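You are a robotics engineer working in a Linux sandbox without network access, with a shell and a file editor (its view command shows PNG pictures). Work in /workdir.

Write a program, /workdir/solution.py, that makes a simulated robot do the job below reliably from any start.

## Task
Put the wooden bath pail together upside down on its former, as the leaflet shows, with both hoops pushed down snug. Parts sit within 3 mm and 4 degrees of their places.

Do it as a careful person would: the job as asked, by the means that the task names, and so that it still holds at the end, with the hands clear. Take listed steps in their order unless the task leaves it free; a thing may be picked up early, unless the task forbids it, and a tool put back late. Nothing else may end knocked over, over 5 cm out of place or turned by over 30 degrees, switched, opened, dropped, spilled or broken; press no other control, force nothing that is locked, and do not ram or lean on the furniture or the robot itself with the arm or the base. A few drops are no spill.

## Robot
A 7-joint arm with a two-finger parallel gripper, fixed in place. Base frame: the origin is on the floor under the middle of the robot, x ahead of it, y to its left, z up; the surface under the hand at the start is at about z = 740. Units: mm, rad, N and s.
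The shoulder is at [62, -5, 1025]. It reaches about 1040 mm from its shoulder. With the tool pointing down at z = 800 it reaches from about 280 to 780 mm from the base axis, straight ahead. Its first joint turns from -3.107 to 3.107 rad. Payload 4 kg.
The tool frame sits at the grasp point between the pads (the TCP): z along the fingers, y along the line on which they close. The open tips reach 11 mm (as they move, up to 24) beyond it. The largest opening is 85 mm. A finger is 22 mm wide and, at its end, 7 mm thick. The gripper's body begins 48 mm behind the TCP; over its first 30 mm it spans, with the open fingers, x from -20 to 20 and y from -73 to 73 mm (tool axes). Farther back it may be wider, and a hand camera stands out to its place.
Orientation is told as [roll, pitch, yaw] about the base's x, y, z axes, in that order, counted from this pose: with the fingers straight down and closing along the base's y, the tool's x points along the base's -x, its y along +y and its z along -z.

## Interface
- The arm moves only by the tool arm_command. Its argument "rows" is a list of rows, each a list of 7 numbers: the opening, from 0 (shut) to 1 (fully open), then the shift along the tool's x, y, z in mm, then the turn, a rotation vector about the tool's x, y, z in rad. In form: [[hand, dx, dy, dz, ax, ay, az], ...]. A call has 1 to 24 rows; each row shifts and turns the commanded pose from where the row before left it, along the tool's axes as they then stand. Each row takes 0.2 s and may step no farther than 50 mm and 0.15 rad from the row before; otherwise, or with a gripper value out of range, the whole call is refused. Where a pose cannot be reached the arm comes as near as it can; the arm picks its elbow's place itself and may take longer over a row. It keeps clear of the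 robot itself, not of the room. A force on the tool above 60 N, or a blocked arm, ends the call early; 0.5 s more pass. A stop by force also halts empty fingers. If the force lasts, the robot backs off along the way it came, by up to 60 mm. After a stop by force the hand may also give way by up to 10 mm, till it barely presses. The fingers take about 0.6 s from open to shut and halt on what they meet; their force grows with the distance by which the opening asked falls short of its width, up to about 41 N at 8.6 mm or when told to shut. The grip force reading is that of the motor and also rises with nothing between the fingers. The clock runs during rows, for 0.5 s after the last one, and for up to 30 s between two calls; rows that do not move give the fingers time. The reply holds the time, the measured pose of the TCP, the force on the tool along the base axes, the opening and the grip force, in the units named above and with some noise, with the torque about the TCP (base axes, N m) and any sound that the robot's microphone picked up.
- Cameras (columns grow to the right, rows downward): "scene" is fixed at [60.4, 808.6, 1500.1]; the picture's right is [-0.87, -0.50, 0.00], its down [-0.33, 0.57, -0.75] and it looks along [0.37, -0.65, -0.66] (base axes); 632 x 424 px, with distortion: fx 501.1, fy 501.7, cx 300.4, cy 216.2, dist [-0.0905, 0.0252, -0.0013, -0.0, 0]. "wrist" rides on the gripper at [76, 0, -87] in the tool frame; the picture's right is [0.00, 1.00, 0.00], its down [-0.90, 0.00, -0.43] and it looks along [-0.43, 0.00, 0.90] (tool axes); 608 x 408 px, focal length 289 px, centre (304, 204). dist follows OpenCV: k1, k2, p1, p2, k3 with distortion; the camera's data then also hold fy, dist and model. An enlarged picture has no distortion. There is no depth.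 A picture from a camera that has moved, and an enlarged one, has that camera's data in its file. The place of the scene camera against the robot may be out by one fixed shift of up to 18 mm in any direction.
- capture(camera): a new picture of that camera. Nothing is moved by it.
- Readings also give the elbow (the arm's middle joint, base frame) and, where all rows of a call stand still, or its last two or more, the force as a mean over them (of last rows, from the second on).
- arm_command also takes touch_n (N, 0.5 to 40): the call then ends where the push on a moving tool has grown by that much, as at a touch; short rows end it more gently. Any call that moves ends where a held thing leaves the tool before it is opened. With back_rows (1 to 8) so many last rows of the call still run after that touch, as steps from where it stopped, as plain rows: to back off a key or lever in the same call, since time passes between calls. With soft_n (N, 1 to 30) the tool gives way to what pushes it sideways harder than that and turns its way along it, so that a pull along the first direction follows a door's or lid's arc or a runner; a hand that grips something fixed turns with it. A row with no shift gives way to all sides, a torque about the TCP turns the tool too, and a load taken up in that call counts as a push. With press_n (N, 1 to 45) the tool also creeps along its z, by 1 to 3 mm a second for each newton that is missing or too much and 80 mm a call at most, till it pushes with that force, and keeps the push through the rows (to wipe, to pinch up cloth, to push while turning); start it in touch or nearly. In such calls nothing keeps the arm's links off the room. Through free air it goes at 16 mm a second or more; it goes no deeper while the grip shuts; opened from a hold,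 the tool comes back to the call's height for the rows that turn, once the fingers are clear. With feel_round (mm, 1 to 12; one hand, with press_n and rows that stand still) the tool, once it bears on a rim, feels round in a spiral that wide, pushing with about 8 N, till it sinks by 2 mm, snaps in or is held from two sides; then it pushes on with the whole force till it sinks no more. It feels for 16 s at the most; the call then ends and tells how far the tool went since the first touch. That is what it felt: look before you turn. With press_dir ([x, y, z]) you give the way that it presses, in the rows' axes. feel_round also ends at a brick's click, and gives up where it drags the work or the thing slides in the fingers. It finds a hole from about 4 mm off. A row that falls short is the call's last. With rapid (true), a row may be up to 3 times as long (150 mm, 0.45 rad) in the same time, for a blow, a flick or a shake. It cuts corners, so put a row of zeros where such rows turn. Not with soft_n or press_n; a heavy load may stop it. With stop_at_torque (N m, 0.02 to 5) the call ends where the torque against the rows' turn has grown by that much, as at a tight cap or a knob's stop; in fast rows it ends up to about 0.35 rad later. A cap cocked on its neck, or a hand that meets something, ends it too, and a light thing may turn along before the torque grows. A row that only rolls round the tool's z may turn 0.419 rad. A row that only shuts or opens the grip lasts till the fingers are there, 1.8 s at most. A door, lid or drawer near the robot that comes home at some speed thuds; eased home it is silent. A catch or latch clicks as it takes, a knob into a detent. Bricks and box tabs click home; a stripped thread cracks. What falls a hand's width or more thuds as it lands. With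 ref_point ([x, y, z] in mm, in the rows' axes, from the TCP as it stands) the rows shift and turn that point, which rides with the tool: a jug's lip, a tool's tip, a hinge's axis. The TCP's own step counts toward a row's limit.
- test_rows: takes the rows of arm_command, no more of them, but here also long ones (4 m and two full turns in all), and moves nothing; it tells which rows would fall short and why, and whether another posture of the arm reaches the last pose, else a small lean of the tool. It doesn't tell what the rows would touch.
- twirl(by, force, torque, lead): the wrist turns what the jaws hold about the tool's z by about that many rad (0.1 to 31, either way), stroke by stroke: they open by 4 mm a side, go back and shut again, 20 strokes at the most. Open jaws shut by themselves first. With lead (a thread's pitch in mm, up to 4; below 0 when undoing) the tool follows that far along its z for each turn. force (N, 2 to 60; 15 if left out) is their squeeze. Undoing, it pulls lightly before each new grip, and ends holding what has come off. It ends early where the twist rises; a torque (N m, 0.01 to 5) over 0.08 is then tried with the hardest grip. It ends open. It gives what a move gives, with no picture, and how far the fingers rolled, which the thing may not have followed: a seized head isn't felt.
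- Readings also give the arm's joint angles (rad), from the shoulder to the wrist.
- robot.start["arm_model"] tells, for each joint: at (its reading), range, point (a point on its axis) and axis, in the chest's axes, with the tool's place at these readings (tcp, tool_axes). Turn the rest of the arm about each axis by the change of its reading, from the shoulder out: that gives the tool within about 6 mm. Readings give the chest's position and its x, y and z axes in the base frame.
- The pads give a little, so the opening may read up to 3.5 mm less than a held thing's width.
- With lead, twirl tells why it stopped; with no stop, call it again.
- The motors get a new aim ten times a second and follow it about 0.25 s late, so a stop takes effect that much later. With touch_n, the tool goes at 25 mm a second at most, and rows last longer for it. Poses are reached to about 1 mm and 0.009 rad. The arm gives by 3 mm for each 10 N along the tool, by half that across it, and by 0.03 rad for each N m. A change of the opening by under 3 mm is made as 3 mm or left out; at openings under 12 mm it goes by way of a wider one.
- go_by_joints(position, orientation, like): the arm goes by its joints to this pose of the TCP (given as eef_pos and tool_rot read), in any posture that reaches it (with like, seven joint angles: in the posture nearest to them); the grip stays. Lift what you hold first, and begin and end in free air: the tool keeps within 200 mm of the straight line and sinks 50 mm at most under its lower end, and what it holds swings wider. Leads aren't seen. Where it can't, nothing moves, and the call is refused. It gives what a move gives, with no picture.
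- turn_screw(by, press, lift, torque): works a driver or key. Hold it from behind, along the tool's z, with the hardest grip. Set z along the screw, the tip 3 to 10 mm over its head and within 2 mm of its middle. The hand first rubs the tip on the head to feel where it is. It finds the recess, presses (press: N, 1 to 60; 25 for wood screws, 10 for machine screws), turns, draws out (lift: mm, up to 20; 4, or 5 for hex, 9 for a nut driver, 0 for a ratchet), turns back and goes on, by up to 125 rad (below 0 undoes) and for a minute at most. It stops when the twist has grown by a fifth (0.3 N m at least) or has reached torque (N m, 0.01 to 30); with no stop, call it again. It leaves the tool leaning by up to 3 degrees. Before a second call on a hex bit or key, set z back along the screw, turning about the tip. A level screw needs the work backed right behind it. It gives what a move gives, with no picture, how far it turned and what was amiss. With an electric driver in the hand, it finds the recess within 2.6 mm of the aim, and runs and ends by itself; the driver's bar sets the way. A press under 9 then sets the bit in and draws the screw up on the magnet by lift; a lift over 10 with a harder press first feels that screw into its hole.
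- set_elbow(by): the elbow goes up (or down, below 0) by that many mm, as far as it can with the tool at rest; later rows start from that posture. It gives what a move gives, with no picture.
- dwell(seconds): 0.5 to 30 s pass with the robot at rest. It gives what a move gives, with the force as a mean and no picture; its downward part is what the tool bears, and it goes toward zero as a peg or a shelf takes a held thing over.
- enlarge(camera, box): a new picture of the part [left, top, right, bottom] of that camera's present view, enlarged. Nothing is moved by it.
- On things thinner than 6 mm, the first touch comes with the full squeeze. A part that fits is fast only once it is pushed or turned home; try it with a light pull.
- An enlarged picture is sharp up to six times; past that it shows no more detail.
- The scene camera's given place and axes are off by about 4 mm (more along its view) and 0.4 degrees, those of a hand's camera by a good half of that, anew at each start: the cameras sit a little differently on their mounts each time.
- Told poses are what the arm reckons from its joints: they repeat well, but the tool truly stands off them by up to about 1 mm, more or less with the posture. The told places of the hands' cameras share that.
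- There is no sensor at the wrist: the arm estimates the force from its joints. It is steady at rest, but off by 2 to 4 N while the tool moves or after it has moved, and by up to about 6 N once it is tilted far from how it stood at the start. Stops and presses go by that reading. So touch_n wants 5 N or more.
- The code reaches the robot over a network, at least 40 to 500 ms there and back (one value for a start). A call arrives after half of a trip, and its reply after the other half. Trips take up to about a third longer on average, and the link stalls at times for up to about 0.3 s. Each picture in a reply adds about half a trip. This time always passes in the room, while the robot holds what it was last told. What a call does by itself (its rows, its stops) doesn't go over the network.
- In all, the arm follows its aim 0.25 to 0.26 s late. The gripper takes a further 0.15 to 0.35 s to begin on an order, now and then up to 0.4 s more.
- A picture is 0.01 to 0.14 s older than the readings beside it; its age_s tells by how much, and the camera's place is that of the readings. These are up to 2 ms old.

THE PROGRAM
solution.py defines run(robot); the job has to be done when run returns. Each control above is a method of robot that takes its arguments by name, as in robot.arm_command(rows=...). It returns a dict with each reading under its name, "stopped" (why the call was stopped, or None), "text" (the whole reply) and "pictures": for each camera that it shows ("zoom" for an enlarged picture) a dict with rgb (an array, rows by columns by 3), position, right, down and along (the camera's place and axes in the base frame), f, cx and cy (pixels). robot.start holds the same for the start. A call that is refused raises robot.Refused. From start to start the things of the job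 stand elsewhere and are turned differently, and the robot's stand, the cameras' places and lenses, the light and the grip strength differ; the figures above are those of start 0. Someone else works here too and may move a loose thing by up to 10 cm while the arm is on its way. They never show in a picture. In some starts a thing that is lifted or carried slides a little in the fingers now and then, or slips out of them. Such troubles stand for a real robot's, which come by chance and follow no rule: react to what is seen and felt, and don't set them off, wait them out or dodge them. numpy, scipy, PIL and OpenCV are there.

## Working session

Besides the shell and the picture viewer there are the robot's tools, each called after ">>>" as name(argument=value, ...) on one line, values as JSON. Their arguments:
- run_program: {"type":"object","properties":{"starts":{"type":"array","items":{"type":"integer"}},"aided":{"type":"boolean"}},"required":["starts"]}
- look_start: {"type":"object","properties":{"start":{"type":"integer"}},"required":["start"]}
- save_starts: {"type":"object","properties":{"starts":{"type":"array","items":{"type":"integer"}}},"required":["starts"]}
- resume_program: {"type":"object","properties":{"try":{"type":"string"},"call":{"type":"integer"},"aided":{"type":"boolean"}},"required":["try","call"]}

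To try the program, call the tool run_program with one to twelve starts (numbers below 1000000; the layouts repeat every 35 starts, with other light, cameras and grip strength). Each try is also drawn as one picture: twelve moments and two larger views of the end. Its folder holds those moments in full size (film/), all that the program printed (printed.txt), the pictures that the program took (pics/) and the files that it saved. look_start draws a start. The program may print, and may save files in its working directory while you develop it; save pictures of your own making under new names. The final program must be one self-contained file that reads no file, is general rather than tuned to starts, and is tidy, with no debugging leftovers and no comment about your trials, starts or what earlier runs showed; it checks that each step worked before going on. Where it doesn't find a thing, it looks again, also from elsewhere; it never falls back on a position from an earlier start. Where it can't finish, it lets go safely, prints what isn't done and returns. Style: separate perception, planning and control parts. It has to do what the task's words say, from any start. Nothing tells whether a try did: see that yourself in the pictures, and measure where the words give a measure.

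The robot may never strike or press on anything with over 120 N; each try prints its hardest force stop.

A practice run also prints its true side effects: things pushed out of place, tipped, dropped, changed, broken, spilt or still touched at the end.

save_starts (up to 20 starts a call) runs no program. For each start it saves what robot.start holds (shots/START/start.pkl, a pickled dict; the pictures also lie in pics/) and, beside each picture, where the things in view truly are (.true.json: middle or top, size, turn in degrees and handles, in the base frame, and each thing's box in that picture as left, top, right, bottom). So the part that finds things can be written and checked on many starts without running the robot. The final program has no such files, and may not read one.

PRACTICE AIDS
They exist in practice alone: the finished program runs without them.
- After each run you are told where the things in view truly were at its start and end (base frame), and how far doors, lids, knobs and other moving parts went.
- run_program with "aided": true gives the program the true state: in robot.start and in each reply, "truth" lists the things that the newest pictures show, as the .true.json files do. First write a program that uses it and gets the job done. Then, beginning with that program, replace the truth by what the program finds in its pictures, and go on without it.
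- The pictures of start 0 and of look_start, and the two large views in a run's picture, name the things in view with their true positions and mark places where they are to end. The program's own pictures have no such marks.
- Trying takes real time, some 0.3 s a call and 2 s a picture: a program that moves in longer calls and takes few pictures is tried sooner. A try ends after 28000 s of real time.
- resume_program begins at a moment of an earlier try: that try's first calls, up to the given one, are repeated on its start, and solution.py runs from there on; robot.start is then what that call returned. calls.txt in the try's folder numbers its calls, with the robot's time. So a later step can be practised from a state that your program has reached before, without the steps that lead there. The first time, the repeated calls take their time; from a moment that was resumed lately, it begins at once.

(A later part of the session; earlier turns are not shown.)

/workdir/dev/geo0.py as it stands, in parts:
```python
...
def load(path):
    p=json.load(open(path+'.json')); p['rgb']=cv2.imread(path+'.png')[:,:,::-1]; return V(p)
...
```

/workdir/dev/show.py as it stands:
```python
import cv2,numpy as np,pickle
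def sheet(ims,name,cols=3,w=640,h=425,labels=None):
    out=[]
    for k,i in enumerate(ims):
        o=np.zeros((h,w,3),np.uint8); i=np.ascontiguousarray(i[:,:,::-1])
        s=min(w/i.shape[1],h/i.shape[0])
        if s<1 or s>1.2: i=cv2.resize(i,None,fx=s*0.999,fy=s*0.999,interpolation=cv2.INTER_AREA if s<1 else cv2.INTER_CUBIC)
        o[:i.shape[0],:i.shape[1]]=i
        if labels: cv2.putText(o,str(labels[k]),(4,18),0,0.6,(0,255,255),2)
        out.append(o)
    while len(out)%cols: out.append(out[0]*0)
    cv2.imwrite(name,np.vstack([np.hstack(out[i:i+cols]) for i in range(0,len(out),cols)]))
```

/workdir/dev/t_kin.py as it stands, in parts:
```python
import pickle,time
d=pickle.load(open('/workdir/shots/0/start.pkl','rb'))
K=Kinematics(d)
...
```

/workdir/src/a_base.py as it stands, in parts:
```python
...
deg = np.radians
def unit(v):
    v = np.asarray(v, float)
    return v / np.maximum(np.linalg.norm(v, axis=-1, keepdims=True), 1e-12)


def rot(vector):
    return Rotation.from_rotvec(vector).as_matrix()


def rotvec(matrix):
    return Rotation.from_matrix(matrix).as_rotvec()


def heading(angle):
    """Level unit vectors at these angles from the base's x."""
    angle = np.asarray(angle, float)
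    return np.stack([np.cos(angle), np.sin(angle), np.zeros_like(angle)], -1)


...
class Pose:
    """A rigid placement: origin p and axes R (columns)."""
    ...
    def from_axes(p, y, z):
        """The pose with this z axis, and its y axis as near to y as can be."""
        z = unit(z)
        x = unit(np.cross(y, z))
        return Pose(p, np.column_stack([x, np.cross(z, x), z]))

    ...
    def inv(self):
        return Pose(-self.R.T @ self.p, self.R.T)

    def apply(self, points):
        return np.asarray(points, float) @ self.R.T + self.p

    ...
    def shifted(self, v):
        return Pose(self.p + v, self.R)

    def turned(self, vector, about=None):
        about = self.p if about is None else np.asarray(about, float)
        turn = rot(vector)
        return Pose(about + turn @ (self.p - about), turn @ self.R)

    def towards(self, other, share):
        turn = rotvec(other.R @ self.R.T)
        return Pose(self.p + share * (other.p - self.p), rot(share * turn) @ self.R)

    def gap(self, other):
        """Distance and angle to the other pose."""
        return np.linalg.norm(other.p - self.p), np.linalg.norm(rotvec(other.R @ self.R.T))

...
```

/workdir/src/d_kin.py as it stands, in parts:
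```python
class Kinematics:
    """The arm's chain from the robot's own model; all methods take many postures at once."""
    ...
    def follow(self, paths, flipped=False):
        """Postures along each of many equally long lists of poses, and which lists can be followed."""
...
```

View /workdir/v/a.png

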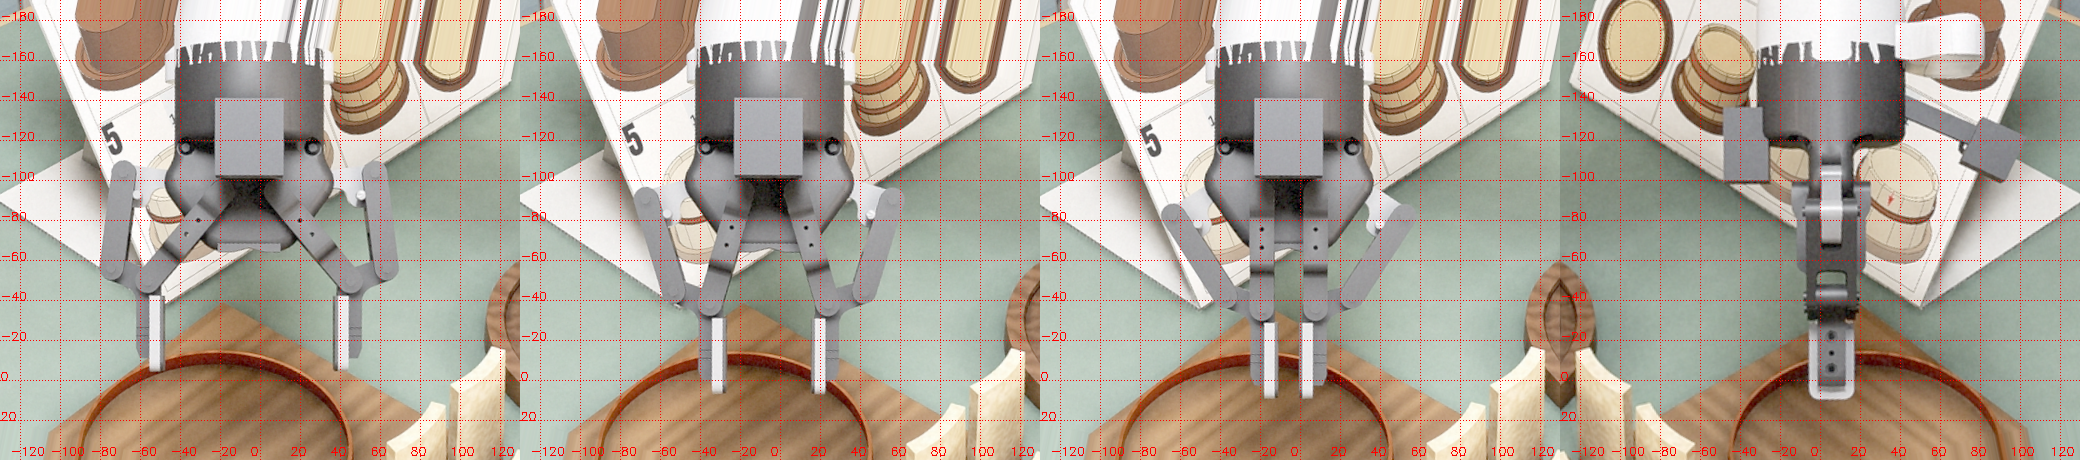

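View /workdir/v/b.png

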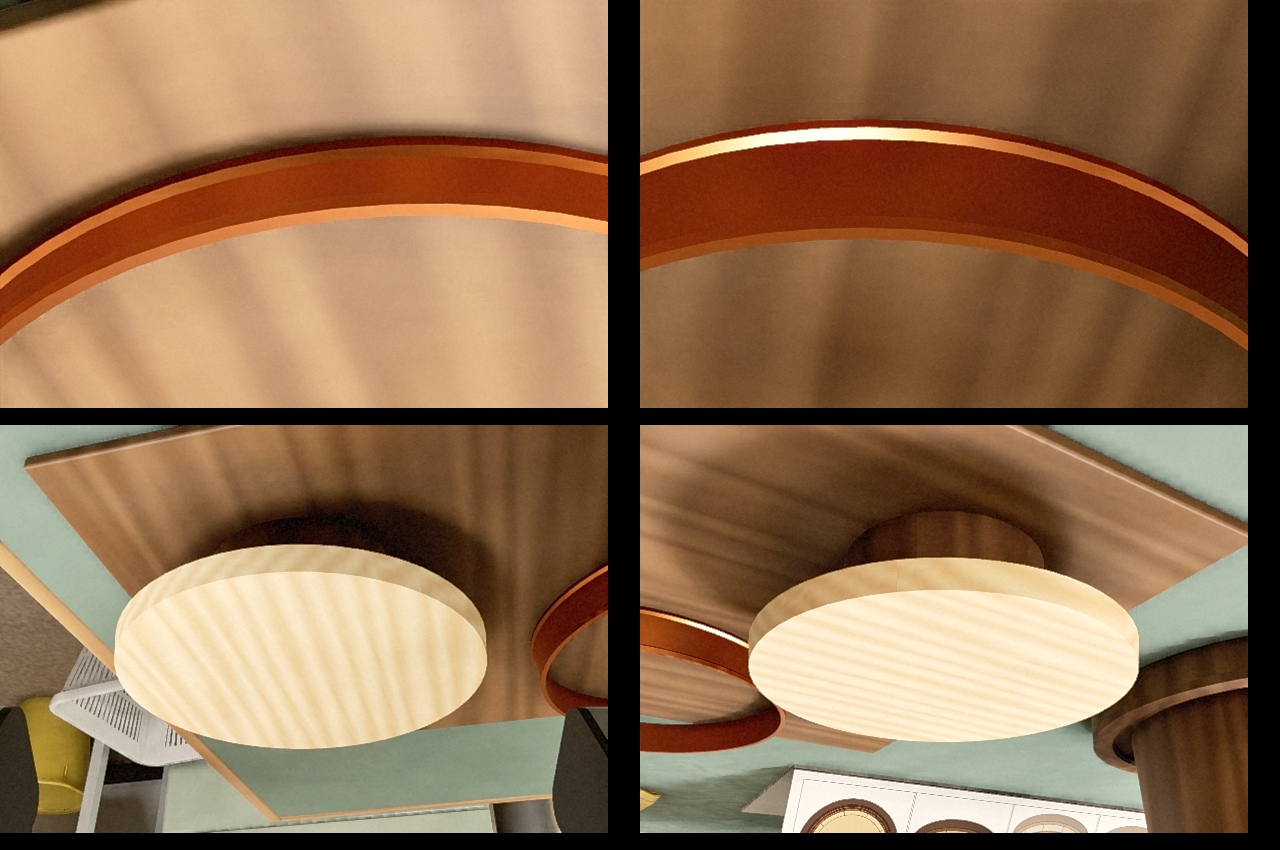

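```bash
cd /workdir; cat > src/f_arm.py <<'E'

class Arm:
    """Moves the tool by poses in the base frame and keeps track of the commanded pose."""

    def __init__(self, robot):
        self.robot = robot
        self.reading = robot.start
        self.kin = Kinematics(robot.start)
        self.aim = self.pose
        self.opening = float(min(self.width, MAX_OPENING))

    @property
    def pose(self):
        turn = Rotation.from_euler("xyz", self.reading["tool_rot"]).as_matrix()
        return Pose(self.reading["eef_pos"], turn @ TOOL_DOWN)

    width = property(lambda self: self.reading["grip_width"])
    force = property(lambda self: np.array(self.reading["contact_force"]))
    joints = property(lambda self: np.array(self.reading["joint angles"]))

    def send(self, poses, **options):
        """Runs one row to each pose. Returns why the motion stopped early, or None."""
        for first in range(0, len(poses), 24):
            rows, aim = [], self.aim
            for pose in poses[first:first + 24]:
                step = aim.inv() @ pose
                rows.append([self.opening / MAX_OPENING, *map(float, step.p), *map(float, rotvec(step.R))])
                aim = pose
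            self.reading = self.robot.arm_command(rows=rows, **options)
            stopped = self.reading["stopped"]
            distance, angle = aim.gap(self.pose)
            if not stopped and (distance > 12 or angle > 0.08):
                stopped = "fell short"
            self.aim = self.pose if stopped else aim
            if stopped:
                return stopped
        return None

    def move(self, *targets, speed=150, **options):
        """Goes through the targets on straight lines at this speed."""
        poses, start = [], self.aim
        for target in targets:
            distance, angle = start.gap(target)
            count = int(np.ceil(max(distance / (ROW_TIME * speed), angle / min(0.14, speed / 700), 1)))
            poses += [start.towards(target, (k + 1) / count) for k in range(count)]
            start = target
        return self.send(poses, **options)

    def grip(self, opening, wait=3):
        """Sets the jaws' opening and gives them time. Returns the width that they come to."""
        self.opening = float(np.clip(opening, 0, MAX_OPENING))
        self.send([self.aim] * wait)
        return self.width

    def go_by_joints(self, target, joints):
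        orientation = Rotation.from_matrix(target.R @ TOOL_DOWN.T).as_euler("xyz")
        try:
            self.reading = self.robot.go_by_joints(
                position=target.p.tolist(), orientation=orientation.tolist(), like=joints.tolist())
        except self.robot.Refused:
            return "refused"
        self.aim = self.pose if self.reading["stopped"] else target
        return self.reading["stopped"]

E
cat > src/b_const.py <<'E'

# =============================================================================================
# The robot's hand and the kit of parts
# =============================================================================================

TOOL_DOWN = np.diag([-1.0, 1.0, -1.0])
MAX_OPENING = 85.0
ROW_TIME = 0.2


def tip_reach(width):
    """How far the fingertips stand beyond the TCP at this opening."""
    return np.sqrt(57.5 ** 2 - (width / 2 - 5.5) ** 2) - 33.0

E
cat > dev/x0.py <<'E'
def tr(r,*names):
    for t in r.get('truth') or []:
        if any(n in t['name'] for n in names): print('   ',t['name'],t['centre'],t['yaw'],t['tilt'])
class X0(Arm):
    def rep(s,tag,st=None):
        print(tag,s.reading['t'],'err',np.round(s.pose.p-s.aim.p,1),np.round(rotvec(s.pose.R@s.aim.R.T),3),'w',s.width,s.reading['grasp_force'],'F',s.force,st,s.reading.get('sound',''))
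    def goto(s,P,*then):
        q,ok=s.kin.follow([[P,*then]])
        if not ok[0]: print('no ik',P.p); return False
        st=s.go_by_joints(P,q[0,0]); 
        if st: print('goto',st)
        return not st
    def ok(s,*P):
        q,ok=s.kin.follow([list(P)]); return ok[0],q[0]
    def szoom(s,P,w=70):
        c=s.robot.start['pictures'].get('scene') or SCENE
        q=np.array([c['right'],c['down'],c['along']])@(P-np.array(c['position'])); u=q[:2]/q[2]*c['f']+[c['cx'],c['cy']]
        return s.robot.enlarge(camera='scene',box=[int(k) for k in (u[0]-w,u[1]-w*2/3,u[0]+w,u[1]+w*2/3)])
SCENE={"position": [60.4, 808.6, 1500.1], "right": [-0.8667, -0.4988, 0.0], "down": [-0.3291, 0.5718, -0.7515], "along": [0.3749, -0.6513, -0.6598], "f": 501.1, "cx": 300.4, "cy": 216.2}
E
cat > dev/e4.py <<'E'
def run(robot):
    a=X0(robot); F=np.array([470.2,60.5,838]); D=np.array([428.9,-193.3,786])
    h=heading(deg(40)); th=deg(9); s=np.cross(Z,h)
    flat=Pose.from_axes(D-h*77+Z*5,Z,h)
    for flip in (1,-1):
        flat=Pose.from_axes(D-h*77+Z*5,Z*flip,h)
        G=flat.turned(s*th,D+h*43); h2=heading(deg(70))
        put=Pose.from_axes(F-h2*(77+23)+Z*5.5,Z*flip,h2)
        path=[G.shifted(-h*40+Z*100),G.shifted(-h*40),G,G.shifted(Z*80),put.shifted(Z*40),put,put.shifted(-h2*35),put.shifted(-h2*35+Z*100)]
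        ok,q=a.ok(*path); print(ok,q.round(2))
        if ok: break
    a.goto(*path); a.rep('over'); a.opening=52
    a.rep('pre',a.move(path[1])); a.rep('in',a.move(G,speed=40)); tr(a.szoom(D),'bottom')
    for w in (38,24,14,0): a.grip(w); a.rep('grip')
    tr(a.szoom(D),'bottom')
    a.rep('lift',a.move(path[3],speed=80)); a.rep('carry',a.move(path[4],speed=100)); tr(a.szoom(F),'bottom'); robot.capture(camera='wrist')
    a.rep('put',a.move(put,speed=30)); tr(a.szoom(F),'bottom')
    a.grip(22,5); a.rep('open'); a.rep('back',a.move(path[6],speed=40)); tr(a.szoom(F),'bottom','former'); a.move(path[7])
    a.opening=40
    for flip in (1,-1):
        P=Pose.from_axes(F-h2*(np.sqrt(73.1**2-400)+11)+Z*(2+tip_reach(40)),np.cross(Z,h2)*flip,-Z)
        path=[P.shifted(-h2*33+Z*120),P.shifted(-h2*33),P,P.shifted(-h2*8),P.shifted(-h2*8+Z*120)]
        if a.ok(*path)[0]: break
    a.goto(*path); a.rep('down',a.move(path[1])); a.rep('push',a.move(P,speed=20)); tr(a.szoom(F),'bottom','former'); a.move(path[3],speed=40); a.move(path[4])
    tr(a.szoom(F),'bottom','former'); print(a.reading['text'])
E
cat > build.sh <<'E'
#!/bin/bash
cd /workdir; cat src/a_base.py src/b_const.py src/d_kin.py src/f_arm.py dev/x0.py "$@" > solution.py
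E
chmod +x build.sh; ./build.sh dev/e4.py
cat > dev/pics.py <<'E'
import sys,glob; sys.path.insert(0,'/workdir/dev')
from show import *
run=sorted(glob.glob('/workdir/runs/*'+(sys.argv[1] if sys.argv[1]!='-' else '')+'*'))[-1]
fs=sorted(glob.glob(run+'/pics/*.png')); fs=[f for f in fs if '/000_' not in f]
sel=eval('fs'+sys.argv[2]) if len(sys.argv)>2 and sys.argv[2][0]=='[' else ([f for f in fs if int(f.split('/')[-1].split('_')[0]) in eval('['+sys.argv[2]+']')] if len(sys.argv)>2 else fs)
cols=int(sys.argv[3]) if len(sys.argv)>3 else 3
w=int(sys.argv[4]) if len(sys.argv)>4 else 480
print(run,len(fs)); sheet([cv2.imread(f)[:,:,::-1] for f in sel],'/workdir/v/a.png',cols,w,w*2//3,[f.split('/')[-1][:-4] for f in sel])
E
```

```text
(no output)
```

>>> run_program(starts=[0], aided=true)

```text
start 0: the program ran to its end; ended at 52 s after 26 calls; force stops 0; side effects: none; picture: runs/010_start0/film.png
truly, at the start (base frame, mm): pail former middle [470.0, 60.0, 789.0], turned -96.0 degrees; pail bottom middle [429.0, -194.0, 791.0], turned -91.0 degrees; pail stave middle [371.0, 489.0, 796.0], turned -173.0 degrees; pail stave middle [378.0, 426.0, 796.0], turned -173.0 degrees; pail stave middle [386.0, 364.0, 796.0], turned -173.0 degrees; pail stave middle [393.0, 301.0, 796.0], turned -173.0 degrees; pail stave middle [401.0, 239.0, 796.0], turned -173.0 degrees; pail stave middle [430.0, 496.0, 796.0], turned -173.0 degrees; pail stave middle [438.0, 434.0, 796.0], turned -173.0 degrees; pail stave middle [490.0, 470.0, 752.0], turned 112.0 degrees; pail stave middle [453.0, 308.0, 796.0], turned -173.0 degrees; pail stave middle [460.0, 246.0, 796.0], turned -173.0 degrees; thin copper hoop middle [591.0, 348.0, 752.0], turned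 -83.0 degrees; broad copper hoop middle [609.0, -287.0, 756.0], turned -158.0 degrees; stave rack middle [521.0, 380.0, 758.0], turned -83.0 degrees
truly, at the end (base frame, mm): pail former middle [470.0, 60.0, 789.0], turned -96.0 degrees; pail bottom middle [470.0, 60.0, 843.0], turned -61.0 degrees; pail stave middle [371.0, 489.0, 796.0], turned -173.0 degrees; pail stave middle [378.0, 426.0, 796.0], turned -173.0 degrees; pail stave middle [386.0, 364.0, 796.0], turned -173.0 degrees; pail stave middle [393.0, 301.0, 796.0], turned -173.0 degrees; pail stave middle [401.0, 239.0, 796.0], turned -173.0 degrees; pail stave middle [430.0, 496.0, 796.0], turned -173.0 degrees; pail stave middle [438.0, 434.0, 796.0], turned -173.0 degrees; pail stave middle [490.0, 470.0, 752.0], turned 112.0 degrees; pail stave middle [453.0, 308.0, 796.0], turned -173.0 degrees; pail stave middle [460.0, 246.0, 796.0], turned -173.0 degrees; thin copper hoop middle [591.0, 348.0, 752.0], turned -83.0 degrees; broad copper hoop middle [609.0, -287.0, 756.0], turned -158.0 degrees; hoop board middle [513.0, -240.0, 763.0], turned -91.0 degrees; bath pail leaflet middle [838.0, 72.0, 873.0], turned -87.0 degrees
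ue [[-1.47  1.    0.    1.78 -0.96  1.62 -1.87]
 [-1.47  1.23  0.    1.69 -0.96  1.54 -1.75]
 [-1.42  1.22 -0.03  1.76 -1.01  1.47 -1.72]
 [-1.42  1.03 -0.03  1.84 -1.01  1.53 -1.82]
 [-1.04  1.18 -0.22  1.86 -0.95  1.47 -1.78]
 [-1.03  1.27 -0.21  1.81 -0.94  1.44 -1.74]
 [-1.07  1.27 -0.18  1.75 -0.88  1.51 -1.77]
 [-1.09  1.03 -0.21  1.85 -0.92  1.59 -1.89]]
over 13.3 err [-0.2 -0.4 -0.2] [-0.001 -0.003  0.002] w 85.1 0.2 F [-1.3 -0.4  1.2] None 
pre 14.9 err [-0.6  0.1 -0.1] [ 0.    -0.007  0.002] w 52.5 0.0 F [-2.4 -0.5  2.6] None 
in 16.8 err [0.1 0.7 0.1] [-0.001 -0.005  0.002] w 51.8 0.1 F [-2.4 -2.2  2.1] None 
    pail bottom [429.0, -194.0, 791.0] -91.0 0
grip 19.1 err [-0.2  0.5  0.2] [-0.001 -0.003  0.002] w 38.4 0.2 F [-2.6 -2.2  1.8] None 
grip 20.9 err [-0.2  0.5  0.1] [-0.001 -0.003  0.002] w 24.3 0.1 F [-2.5 -2.3  1.8] None 
grip 22.5 err [-0.3  0.5  0.1] [-0.001 -0.003  0.002] w 14.4 0.1 F [-2.7 -2.2  1.9] None 
grip 24.3 err [-0.3  0.4 -0. ] [-0.001 -0.003  0.002] w 9.9 40.7 F [-2.5 -2.2  2.1] None 
    pail bottom [431.0, -192.0, 797.0] -90.0 9
lift 26.6 err [-0.5  0.9  0.4] [-0.001 -0.002  0.002] w 9.9 40.8 F [-1.3 -0.6  0.9] None 
carry 29.7 err [-0.1  0.6  0.5] [ 0.002 -0.001 -0.004] w 9.9 41.2 F [-1.3  0.2 -0.4] None 
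    pail bottom [464.0, 40.0, 883.0] -61.0 0
put 32.9 err [-0.2 -0.   0.3] [ 0.002 -0.001 -0.004] w 9.9 40.6 F [-2.6  0.2  0.2] None 
    pail bottom [464.0, 40.0, 843.0] -61.0 0
open 35.6 err [-0.2 -0.   0.2] [ 0.002 -0.001 -0.004] w 22.1 0.0 F [-2.5  0.2  0.5] None 
back 37.4 err [-0.1 -0.2  0.3] [ 0.002 -0.001 -0.004] w 22.1 0.0 F [-1.3  1.1  0.1] None 
    pail former [470.0, 60.0, 789.0] -96.0 0
    pail bottom [464.0, 40.0, 843.0] -61.0 0
down 44.8 err [-0.4  0.  -0.1] [ 0.004 -0.001  0.   ] w 40.0 0.0 F [ 0.  -0.6  0.6] None 
push 47.5 err [-0.2 -0.1  0.4] [ 0.003 -0.003  0.   ] w 40.0 0.4 F [-1.1 -0.8 -0.5] None 
    pail former [470.0, 60.0, 789.0] -96.0 0
    pail bottom [470.0, 60.0, 843.0] -61.0 0
    pail former [470.0, 60.0, 789.0] -96.0 0
    pail bottom [470.0, 60.0, 843.0] -61.0 0
t: 50.9
eef_pos: [440.2, -23.1, 983.2]
tool_rot: [-0.004, -0.004, 1.222]
contact_force: [0.1, -1.1, -0.5]
wrist_torque: [0.31, -0.05, 0.1]
grip_width: 40.0
grasp_force: 0.1
joint angles: [-0.058, 0.237, 0.012, 1.799, -0.007, 1.101, -1.847]
elbow: [158.0, -11.0, 1434.2]
joints allow a turn about the tool's z of: [1.222, -6.109]
chest position: [0.1, 0.1, 1024.8]
chest axes: [[1.0, 0.0, 0.0], [0.0, 1.0, 0.0], [0.0, 0.0, 1.0]]
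```

```bash
cd /workdir; python3 dev/pics.py - "[:]" 4
```

```text
/workdir/runs/010_start0 8
```

View /workdir/v/a.png

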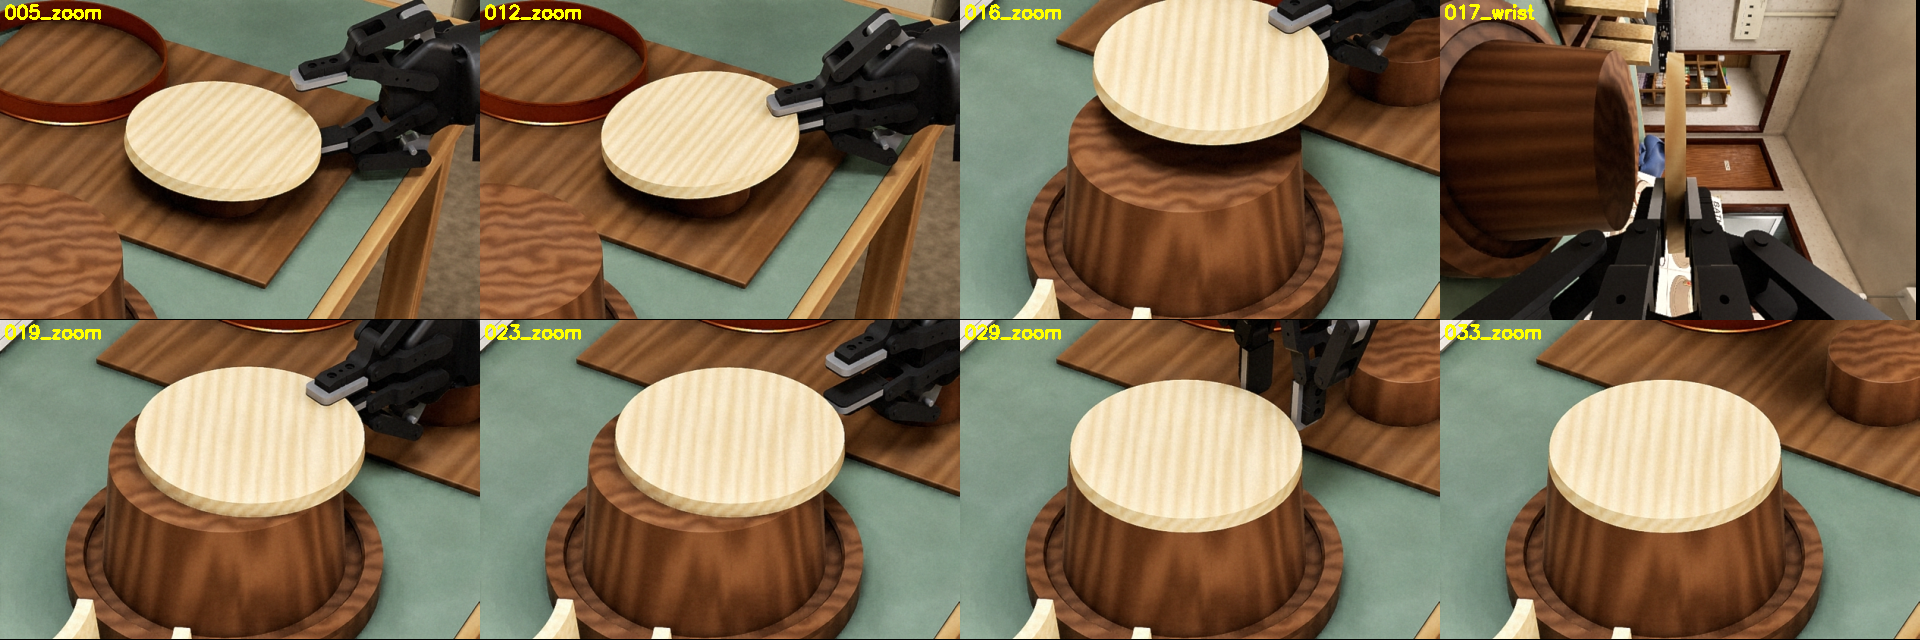

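```bash
cd /workdir; python3 - <<'E'
import pickle
d=pickle.load(open('/workdir/shots/0/start.pkl','rb'))
open('/workdir/dev/res0.py','w').write(f"""
MODEL0={d['arm_model']!r}
def patch(robot):
    if 'arm_model' not in robot.start: print('no model in resume'); robot.start['arm_model']=MODEL0
""")
E
cat > dev/e5.py <<'E'
SL=0.0875
def face_grip(depth,flip):
    z=unit([SL,0,-1]); tip=np.array([80.9+4.5-0.41-SL*(100-depth)-79.3,0,50-depth])
    return Pose.from_axes(tip-z*tip_reach(10),X*flip,z)
def run(robot):
    patch(robot); a=X0(robot); F=np.array([470.2,60.5,758])
    yaw=deg(-173.25); c0=np.array([378.2,426.5,796]); t=heading(yaw+np.pi/2); n=heading(yaw)
    S=[Pose(c0+t*63*i-n*60*r,rot(Z*yaw)) for r,i in ((0,3),(0,2),(0,1),(0,0),(0,-1),(1,3),(1,2),(1,0),(1,-1))]
    def place(k,P):
        ang=deg(36*k); h=heading(ang); T=Pose(F+h*79.3+Z*50,rot(Z*ang))
        best=None
        for flip in (1,-1):
            g=face_grip(12,flip); G=P@g; Q=T@g
            p1=[G.shifted(Z*130),G.shifted(-G.z*25),G]; p2=[Q.shifted(Z*125+h*7),Q.shifted(Z*8+h*1.3),Q.shifted(Z*3.5)]
            o1,q1=a.ok(*p1); o2,q2=a.ok(*p2)
            if o1 and o2:
                c=abs(q1[0]-q2[0]).max()
                if best is None or c<best[0]: best=(c,p1,p2,q1,q2)
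        c,p1,p2,q1,q2=best
        a.opening=30; a.goto(*p1); a.move(p1[1]); a.move(p1[2],speed=50); a.rep(f'at{k}'); a.grip(0,4); a.rep('grip')
        a.move(p1[2].shifted(Z*30),speed=60); a.move(p1[0]); a.goto(*p2)
        if k in(0,9): robot.capture(camera='wrist')
        a.rep('in',a.move(p2[1],speed=80)); a.rep('seat',a.move(p2[2],speed=25)); a.grip(17,4); a.move(p2[2].shifted(-p2[2].z*25),speed=60); a.move(p2[2].shifted(Z*110))
    for k,P in enumerate(S): place(k,P)
    tr(a.szoom(F+Z*60),'stave','former','bottom')
    # lying
    R=np.array([[-0.02,0.93,0.38],[0.09,0.38,-0.92],[-1,0.02,-0.09]]); P=Pose([489.5,470.4,752.5],rot(rotvec(R))); P.p+=P.x*0.3
    done=False
    for al in (35,25):
      for flip in (1,-1):
        gen=unit([-SL,0,1]); nrm=unit([1,0,SL])
        z=nrm*np.cos(deg(al))-gen*np.sin(deg(al))
        G=P@Pose.from_axes([0,0,8],Y*flip,z)
        low=(G.apply([[s*11,y,tip_reach(52)] for s in(-1,1) for y in(-30,30)]))[:,2].min(); G=G.shifted(G.z*(747-low)/G.z[2])
        g=P.inv()@G; U=Pose([470,400,796.5+0],rot(Z*deg(75))).shifted([0,-230,-6]); U.p[:2]=[650,200]; U=Pose([600,350,796.3],rot(Z*deg(60))); Q=U@g
        p1=[G.shifted(Z*150),G.shifted(-G.z*40),G]; p2=[Q.shifted(Z*130),Q,Q.shifted(-Q.z*50),Q.shifted(-Q.z*50+Z*130)]
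        if a.ok(*p1)[0] and a.ok(*p2)[0] and G.x[2]>0: done=True; break
      if done: break
    print(al,flip,done,g.p)
    a.opening=66; a.goto(*p1); a.move(p1[1]); a.rep('at',a.move(G,speed=40)); a.szoom(P.p,50); a.grip(0,4); a.rep('grip'); a.move(G.shifted(Z*20),speed=40); a.move(p1[0]); robot.capture(camera='wrist')
    a.goto(*p2); a.move(Q.shifted(Z*10)); a.rep('stand',a.move(Q,speed=25)); r=a.szoom(U.p,50); a.grip(66,4); a.move(p2[2],speed=50); a.move(p2[3]); 
    r=a.szoom(U.p,50); tt=[t for t in r['truth'] if 'stave' in t['name'] and t['centre'][1]>250][0]; print(tt)
    place(9,Pose(tt['centre'],rot(Z*deg(tt['yaw']))))
    tr(a.szoom(F+Z*60),'stave','former','bottom')
E
./build.sh dev/res0.py dev/e5.py
```

```text
(no output)
```

>>> resume_program(try="runs/010_start0", call=26, aided=true)

```text
start 0: the program ran to its end; ended at 378 s after 140 calls; force stops 0; side effects: none; picture: runs/011_start0/film.png
truly, at the start (base frame, mm): pail former middle [470.0, 60.0, 789.0], turned -96.0 degrees; pail bottom middle [429.0, -194.0, 791.0], turned -91.0 degrees; pail stave middle [371.0, 489.0, 796.0], turned -173.0 degrees; pail stave middle [378.0, 426.0, 796.0], turned -173.0 degrees; pail stave middle [386.0, 364.0, 796.0], turned -173.0 degrees; pail stave middle [393.0, 301.0, 796.0], turned -173.0 degrees; pail stave middle [401.0, 239.0, 796.0], turned -173.0 degrees; pail stave middle [430.0, 496.0, 796.0], turned -173.0 degrees; pail stave middle [438.0, 434.0, 796.0], turned -173.0 degrees; pail stave middle [490.0, 470.0, 752.0], turned 112.0 degrees; pail stave middle [453.0, 308.0, 796.0], turned -173.0 degrees; pail stave middle [460.0, 246.0, 796.0], turned -173.0 degrees; thin copper hoop middle [591.0, 348.0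, 752.0], turned -83.0 degrees; broad copper hoop middle [609.0, -287.0, 756.0], turned -158.0 degrees; stave rack middle [521.0, 380.0, 758.0], turned -83.0 degrees
truly, at the end (base frame, mm): pail former middle [470.0, 60.0, 789.0], turned -96.0 degrees; pail bottom middle [470.0, 60.0, 843.0], turned -61.0 degrees; pail stave middle [407.0, 107.0, 808.0], turned 144.0 degrees; pail stave middle [447.0, 136.0, 808.0], turned 108.0 degrees; pail stave middle [495.0, 136.0, 808.0], turned 71.0 degrees; pail stave middle [534.0, 106.0, 808.0], turned 36.0 degrees; pail stave middle [550.0, 60.0, 808.0], turned 0.0 degrees; pail stave middle [495.0, -15.0, 808.0], turned -72.0 degrees; pail stave middle [446.0, -15.0, 808.0], turned -108.0 degrees; pail stave middle [582.0, 314.0, 758.0], turned 58.0 degrees; pail stave middle [406.0, 14.0, 808.0], turned -144.0 degrees; pail stave middle [390.0, 61.0, 808.0], turned 179.0 degrees; thin copper hoop middle [591.0, 348.0, 752.0], turned -83.0 degrees; broad copper hoop middle [609.0, -287.0, 756.0], turned -158.0 degrees; hoop board middle [513.0, -240.0, 763.0], turned -91.0 degrees; bath pail leaflet middle [838.0, 72.0, 873.0], turned -87.0 degrees
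[-0.5 -0.1 -0.1] [-0.002  0.001 -0.001] w 9.3 40.7 F [-0.1  0.8  0.5] None 
in 272.2 err [-0.4 -0.5 -0.7] [ 0. -0.  0.] w 9.3 41.1 F [-0.8 -0.2  0.2] None 
seat 273.2 err [ 0.   0.4 -0.3] [ 0. -0.  0.] w 9.3 41.3 F [-0.4 -0.5  0.3] None 
at8 296.8 err [-0.7 -0.2  0.1] [0.003 0.    0.   ] w 30.1 0.0 F [-1.2  0.1  0.3] None 
grip 298.9 err [-0.6 -0.3  0.4] [0.003 0.    0.   ] w 9.3 41.1 F [-1.1  0.1  0.6] None 
in 312.9 err [-0.   0.2 -0. ] [ 0.     0.    -0.002] w 9.3 40.6 F [-1.8 -0.2  0.2] None 
seat 313.9 err [-0.1 -0.  -0.2] [ 0.     0.    -0.002] w 9.3 40.2 F [-1.8 -0.2  0.1] None 
    pail former [470.0, 60.0, 789.0] -96.0 0
    pail bottom [470.0, 60.0, 843.0] -61.0 0
    pail stave [407.0, 107.0, 808.0] 144.0 0
    pail stave [447.0, 136.0, 808.0] 108.0 0
    pail stave [495.0, 136.0, 808.0] 72.0 0
    pail stave [534.0, 106.0, 808.0] 36.0 0
    pail stave [550.0, 60.0, 808.0] 0.0 0
    pail stave [495.0, -15.0, 808.0] -72.0 0
    pail stave [446.0, -15.0, 808.0] -108.0 0
    pail stave [490.0, 470.0, 752.0] 112.0 95
    pail stave [406.0, 14.0, 808.0] -144.0 0
    pail stave [390.0, 61.0, 808.0] 179.0 0
35 1 True [-20.48032294   0.          19.82401275]
at 329.1 err [-0.6 -0.   0.2] [-0.003 -0.001  0.001] w 66.9 0.0 F [-0.1  0.  -0.2] None 
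grip 331.8 err [ 0.3 -0.5  1.9] [ 0.001 -0.005  0.001] w 50.6 40.4 F [-0.8 -0.8  2.6] None 
goto refused
stand 341.7 err [ 0.1 -0.4 -0. ] [-0.002 -0.001 -0.003] w 50.6 40.1 F [-2.  -1.1  2.4] None 
{'name': 'pail stave', 'centre': [582.0, 314.0, 758.0], 'size': [21.0, 55.0, 100.0], 'yaw': 58.0, 'tilt': 78, 'foot_top_z': [737.0, 779.0]}
at9 358.5 err [-0.4  0.3  0.2] [ 0.001  0.002 -0.003] w 30.1 0.0 F [-0.6 -0.7 -0.2] None 
grip 360.6 err [-0.3  0.1  0.1] [ 0.001  0.002 -0.003] w 0.0 32.8 F [-0.7 -0.6 -0.1] None 
in 371.0 err [-0.8  0.5 -0.2] [ 0.001  0.001 -0.002] w 0.0 32.8 F [0.1 0.1 1.2] None 
seat 372.0 err [-0.6 -0.2 -0. ] [ 0.002  0.    -0.002] w 0.0 33.0 F [ 0.  -0.8  1.1] None 
    pail former [470.0, 60.0, 789.0] -96.0 0
    pail bottom [470.0, 60.0, 843.0] -61.0 0
    pail stave [407.0, 107.0, 808.0] 144.0 0
    pail stave [447.0, 136.0, 808.0] 108.0 0
    pail stave [495.0, 136.0, 808.0] 71.0 1
    pail stave [534.0, 106.0, 808.0] 36.0 0
    pail stave [550.0, 60.0, 808.0] 0.0 0
    pail stave [495.0, -15.0, 808.0] -72.0 0
    pail stave [446.0, -15.0, 808.0] -108.0 0
    pail stave [582.0, 314.0, 758.0] 58.0 78
    pail stave [406.0, 14.0, 808.0] -144.0 0
    pail stave [390.0, 61.0, 808.0] 179.0 0
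```

```bash
cd /workdir; head -5 runs/011_start0/printed.txt; python3 dev/pics.py - "[-7:]" 4; tail -32 runs/011_start0/calls.txt | tr '\n' ';'
```

```text
at0 64.1 err [ 0.1 -0.5  0.1] [-0.004  0.003 -0.001] w 30.1 0.0 F [ 0.5  0.4 -0.6] None 
grip 66.1 err [ 0.2 -0.5  0.2] [-0.004  0.003 -0.001] w 9.3 40.8 F [ 0.3  0.4 -0.4] None 
in 81.2 err [ 0.  -0.5 -0.5] [-0.003 -0.004  0.   ] w 9.3 40.5 F [-0.6 -0.2 -0.3] None 
seat 82.2 err [-0.3  0.2  0.2] [-0.003 -0.006  0.002] w 9.3 40.8 F [ 0.9 -0.1 -0.4] None 
at1 98.9 err [-0.3 -0.2 -0. ] [-0.     0.002 -0.002] w 30.1 0.0 F [0.4 0.2 0. ] None 
/workdir/runs/011_start0 9
134 317.5 s arm_command;135 319.1 s arm_command;136 319.4 s enlarge;137 325.1 s go_by_joints;138 327.2 s arm_command;139 329.1 s arm_command;140 329.4 s enlarge;141 331.8 s arm_command;142 333.2 s arm_command;143 335.0 s arm_command;144 335.3 s capture;145 340.5 s arm_command;146 341.7 s arm_command;147 342.0 s enlarge;148 344.2 s arm_command;149 346.2 s arm_command;150 348.2 s arm_command;151 348.5 s enlarge;152 355.5 s go_by_joints;153 357.1 s arm_command;154 358.5 s arm_command;155 360.6 s arm_command;156 362.0 s arm_command;157 363.6 s arm_command;158 368.1 s go_by_joints;159 368.4 s capture;160 371.0 s arm_command;161 372.0 s arm_command;162 374.1 s arm_command;163 375.6 s arm_command;164 377.1 s arm_command;165 377.4 s enlarge;
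```

View /workdir/v/a.png

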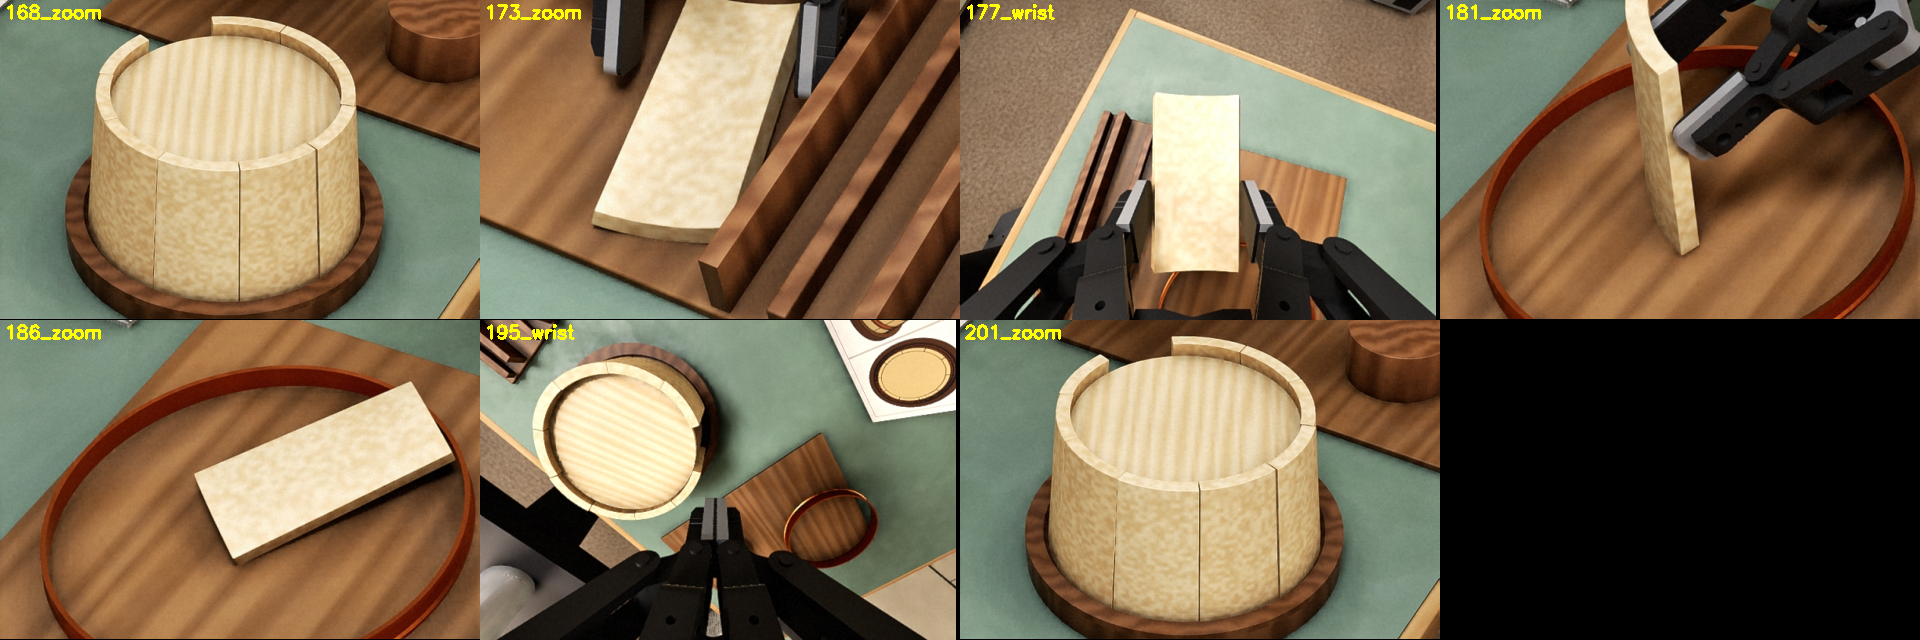

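```bash
cd /workdir; cat > dev/e6.py <<'E'
SL=0.0875
def face_grip(depth,flip):
    z=unit([SL,0,-1]); tip=np.array([80.9+4.5-0.41-SL*(100-depth)-79.3,0,50-depth])
    return Pose.from_axes(tip-z*tip_reach(10),X*flip,z)
def run(robot):
    patch(robot); a=X0(robot); F=np.array([470.2,60.5,758]); D=np.array([428.9,-193.3,786])
    R=np.array([[-0.02,0.93,0.38],[0.09,0.38,-0.92],[-1,0.02,-0.09]]); P=Pose([489.5,470.4,752.5],rot(rotvec(R))); P.p+=P.x*0.3
    gen=unit([-SL,0,1]); nrm=unit([1,0,SL]); h=heading(deg(40)); s=np.cross(Z,h)
    # stave on the pedestal: narrow end towards -h
    U=Pose.from_axes([0,0,0],np.cross(-h,-Z),-h)@Pose.from_axes([0,0,0],Y,gen).inv(); U.p=D-h*18+Z*6.2
    for flip in (1,-1):
        G=P@Pose.from_axes([0,0,0],Y*flip,nrm); G=G.shifted(Z*(747.2+tip_reach(52)-G.p[2]))
        g=P.inv()@G; Q=U@g
        p1=[G.shifted(Z*150),G.shifted(-G.z*40),G]; p2=[Q.shifted(Z*150),Q.shifted(Z*1)]
        if a.ok(*p1)[0] and a.ok(*p2)[0]: break
    a.opening=63; a.goto(*p1); a.move(p1[1]); a.rep('at',a.move(G,speed=40)); a.grip(0,4); a.rep('grip'); a.move(G.shifted(Z*20),speed=40); a.move(G.shifted(Z*200)); robot.capture(camera='wrist')
    a.goto(p2[0].shifted(Z*50)); a.move(Q.shifted(Z*10)); a.rep('lay',a.move(p2[1],speed=25)); a.grip(63,4); a.move(p2[0]); tr(a.szoom(U.p,50),'stave')
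    ang=deg(324); hh=heading(ang); T=Pose(F+hh*79.3+Z*50,rot(Z*ang))
    for flip in (1,-1):
        g=face_grip(12,flip); G=(U@face_grip(14,flip)).turned(s*deg(12),D+h*32); Q=T@g
        p1=[G.shifted(-h*35+Z*120),G.shifted(-h*35),G]; p2=[Q.shifted(Z*125+hh*7),Q.shifted(Z*8+hh*1.3),Q.shifted(Z*3.5)]
        if a.ok(*p1)[0] and a.ok(*p2)[0]: break
    a.opening=58; a.goto(*p1); a.move(p1[1]); a.rep('at',a.move(G,speed=40)); a.szoom(U.p,50)
    for w in (42,28,16,0): a.grip(w)
    a.rep('grip'); a.szoom(U.p,50); a.move(G.shifted(Z*200)); a.goto(*p2); robot.capture(camera='wrist')
    a.rep('in',a.move(p2[1],speed=80)); a.rep('seat',a.move(p2[2],speed=25)); a.grip(17,4); a.move(p2[2].shifted(-p2[2].z*25),speed=60); a.move(p2[2].shifted(Z*110))
    tr(a.szoom(F+Z*60),'stave','former','bottom')
    for name,C,r,H in (('thin',np.array([590.7,348.6,746]),87.9,12),('broad',np.array([609.4,-286.5,746]),83.4,20)):
        o=unit(np.r_[60-C[0],-C[1],0]); z=unit(-Z+o*SL)
        for flip in (1,-1):
            G=Pose.from_axes(C+o*(r+SL*(H/2-3))+Z*3-z*tip_reach(3),o*flip,z); Q=G.shifted(np.r_[F[:2]-C[:2],859.5-749])
            p1=[G.shifted(Z*150),G.shifted(-z*30),G]; p2=[Q.shifted(Z*60),Q]
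            if a.ok(*p1)[0] and a.ok(*p2)[0]: break
        a.opening=20; a.goto(*p1); a.move(p1[1]); a.rep('at',a.move(G,speed=40)); a.grip(0,4); a.rep('grip'); a.move(G.shifted(Z*20),speed=40); a.move(G.shifted(Z*170),p2[0]); robot.capture(camera='wrist'); tr(a.szoom(F+Z*120),name)
        a.rep('over',a.move(Q,speed=30)); tr(a.szoom(F+Z*60),name); a.grip(14,5); a.rep('open'); print(a.reading['text'][-200:]); a.move(Q.shifted(Z*80)); tr(a.szoom(F+Z*60),name,'former')
        break
E
./build.sh dev/res0.py dev/e6.py
```

```text
(no output)
```

>>> resume_program(try="runs/011_start0", call=136, aided=true)

```text
start 0: the program ran to its end; ended at 405 s after 44 calls; force stops 1, the hardest at 60 N; side effects: none; picture: runs/012_start0/film.png
truly, at the start (base frame, mm): pail former middle [470.0, 60.0, 789.0], turned -96.0 degrees; pail bottom middle [429.0, -194.0, 791.0], turned -91.0 degrees; pail stave middle [371.0, 489.0, 796.0], turned -173.0 degrees; pail stave middle [378.0, 426.0, 796.0], turned -173.0 degrees; pail stave middle [386.0, 364.0, 796.0], turned -173.0 degrees; pail stave middle [393.0, 301.0, 796.0], turned -173.0 degrees; pail stave middle [401.0, 239.0, 796.0], turned -173.0 degrees; pail stave middle [430.0, 496.0, 796.0], turned -173.0 degrees; pail stave middle [438.0, 434.0, 796.0], turned -173.0 degrees; pail stave middle [490.0, 470.0, 752.0], turned 112.0 degrees; pail stave middle [453.0, 308.0, 796.0], turned -173.0 degrees; pail stave middle [460.0, 246.0, 796.0], turned -173.0 degrees; thin copper hoop middle [591.0, 348.0, 752.0], turned -83.0 degrees; broad copper hoop middle [609.0, -287.0, 756.0], turned -158.0 degrees; stave rack middle [521.0, 380.0, 758.0], turned -83.0 degrees
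truly, at the end (base frame, mm): pail former middle [470.0, 60.0, 789.0], turned -96.0 degrees; pail bottom middle [470.0, 60.0, 843.0], turned -61.0 degrees; pail stave middle [407.0, 107.0, 808.0], turned 143.0 degrees; pail stave middle [447.0, 135.0, 808.0], turned 107.0 degrees; pail stave middle [495.0, 135.0, 808.0], turned 72.0 degrees; pail stave middle [534.0, 106.0, 808.0], turned 36.0 degrees; pail stave middle [549.0, 59.0, 808.0], turned -1.0 degrees; pail stave middle [495.0, -15.0, 808.0], turned -72.0 degrees; pail stave middle [446.0, -15.0, 808.0], turned -108.0 degrees; pail stave middle [490.0, 470.0, 752.0], turned 112.0 degrees; pail stave middle [406.0, 14.0, 808.0], turned -145.0 degrees; pail stave middle [392.0, 61.0, 808.0], turned 179.0 degrees; thin copper hoop middle [470.0, 60.0, 783.0], turned -82.0 degrees; broad copper hoop middle [609.0, -287.0, 756.0], turned -158.0 degrees; hoop board middle [513.0, -240.0, 763.0], turned -91.0 degrees; stave rack middle [521.0, 380.0, 758.0], turned -83.0 degrees
at 327.7 err [0. 0. 0.] [0. 0. 0.] w 65.9 9.8 F [-2.7 -5.5 27.7] fell short 
grip 329.1 err [0. 0. 0.] [0. 0. 0.] w 31.7 0.7 F [-1.1 -0.1  3.2] None 
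lay 341.1 err [0.2 0.2 0.9] [-0.    -0.003  0.002] w 0.0 31.9 F [-1.1 -0.3  1. ] None 
    pail stave [407.0, 108.0, 808.0] 144.0 0
    pail stave [447.0, 136.0, 808.0] 107.0 0
    pail stave [495.0, 135.0, 808.0] 71.0 0
    pail stave [535.0, 108.0, 808.0] 36.0 0
    pail stave [549.0, 59.0, 808.0] -1.0 0
    pail stave [495.0, -15.0, 808.0] -72.0 0
    pail stave [445.0, -15.0, 808.0] -108.0 0
    pail stave [490.0, 470.0, 752.0] 112.0 95
    pail stave [406.0, 14.0, 808.0] -144.0 0
    pail stave [392.0, 62.0, 808.0] 179.0 0
at 352.9 err [0.  0.4 0.7] [-0.004 -0.002  0.   ] w 57.9 0.0 F [-2.6 -0.6  0.6] None 
grip 360.7 err [-0.2  0.3  0.5] [-0.004 -0.002  0.   ] w 0.0 31.4 F [-2.5 -0.9  0.6] None 
in 371.1 err [-0.7  0.3 -0.9] [0.    0.004 0.001] w 0.0 30.7 F [0.8 0.1 1. ] None 
seat 372.1 err [-0.3  0.4  0.1] [-0.001  0.002  0.001] w 0.0 31.2 F [ 0.5 -0.9  1.1] None 
    pail former [470.0, 60.0, 789.0] -96.0 0
    pail bottom [470.0, 60.0, 843.0] -61.0 0
    pail stave [407.0, 108.0, 808.0] 144.0 0
    pail stave [447.0, 136.0, 808.0] 107.0 0
    pail stave [495.0, 135.0, 808.0] 71.0 0
    pail stave [535.0, 108.0, 808.0] 36.0 0
    pail stave [549.0, 59.0, 808.0] -1.0 0
    pail stave [495.0, -15.0, 808.0] -72.0 0
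    pail stave [445.0, -15.0, 808.0] -108.0 0
    pail stave [490.0, 470.0, 752.0] 112.0 95
    pail stave [406.0, 14.0, 808.0] -144.0 0
    pail stave [392.0, 62.0, 808.0] 179.0 0
at 388.8 err [ 0.2 -0.2 -0.1] [-0.001  0.001  0.002] w 19.8 0.0 F [ 0.7 -0.8  0. ] None 
grip 391.1 err [ 0.2 -0.2 -0.4] [-0.001  0.001  0.   ] w 3.5 36.5 F [ 0.7 -0.9 -0.1] None 
    thin copper hoop [470.0, 62.0, 922.0] -82.0 0
over 400.5 err [ 0.5  0.  -0.6] [-0.001  0.001  0.002] w 3.5 36.2 F [-0.2 -0.4  1.1] None 
    thin copper hoop [470.0, 62.0, 862.0] -82.0 0
open 403.4 err [ 0.3  0.  -0.4] [-0.001  0.001  0.002] w 14.1 0.1 F [-0.3 -0.3  1.5] None 
19.0]
joints allow a turn about the tool's z of: [3.316, -5.411]
chest position: [0.1, 0.1, 1024.8]
chest axes: [[1.0, 0.0, 0.0], [0.0, 1.0, 0.0], [0.0, 0.0, 1.0]]
stops so far: 1, the hardest at 60 N
    pail former [470.0, 60.0, 789.0] -96.0 0
    thin copper hoop [470.0, 60.0, 783.0] -82.0 0
```

```bash
cd /workdir; python3 dev/pics.py - "[-10:]" 5 384; tail -1 runs/012_start0/calls.txt
```

```text
/workdir/runs/012_start0 11
180 405.1 s enlarge
```

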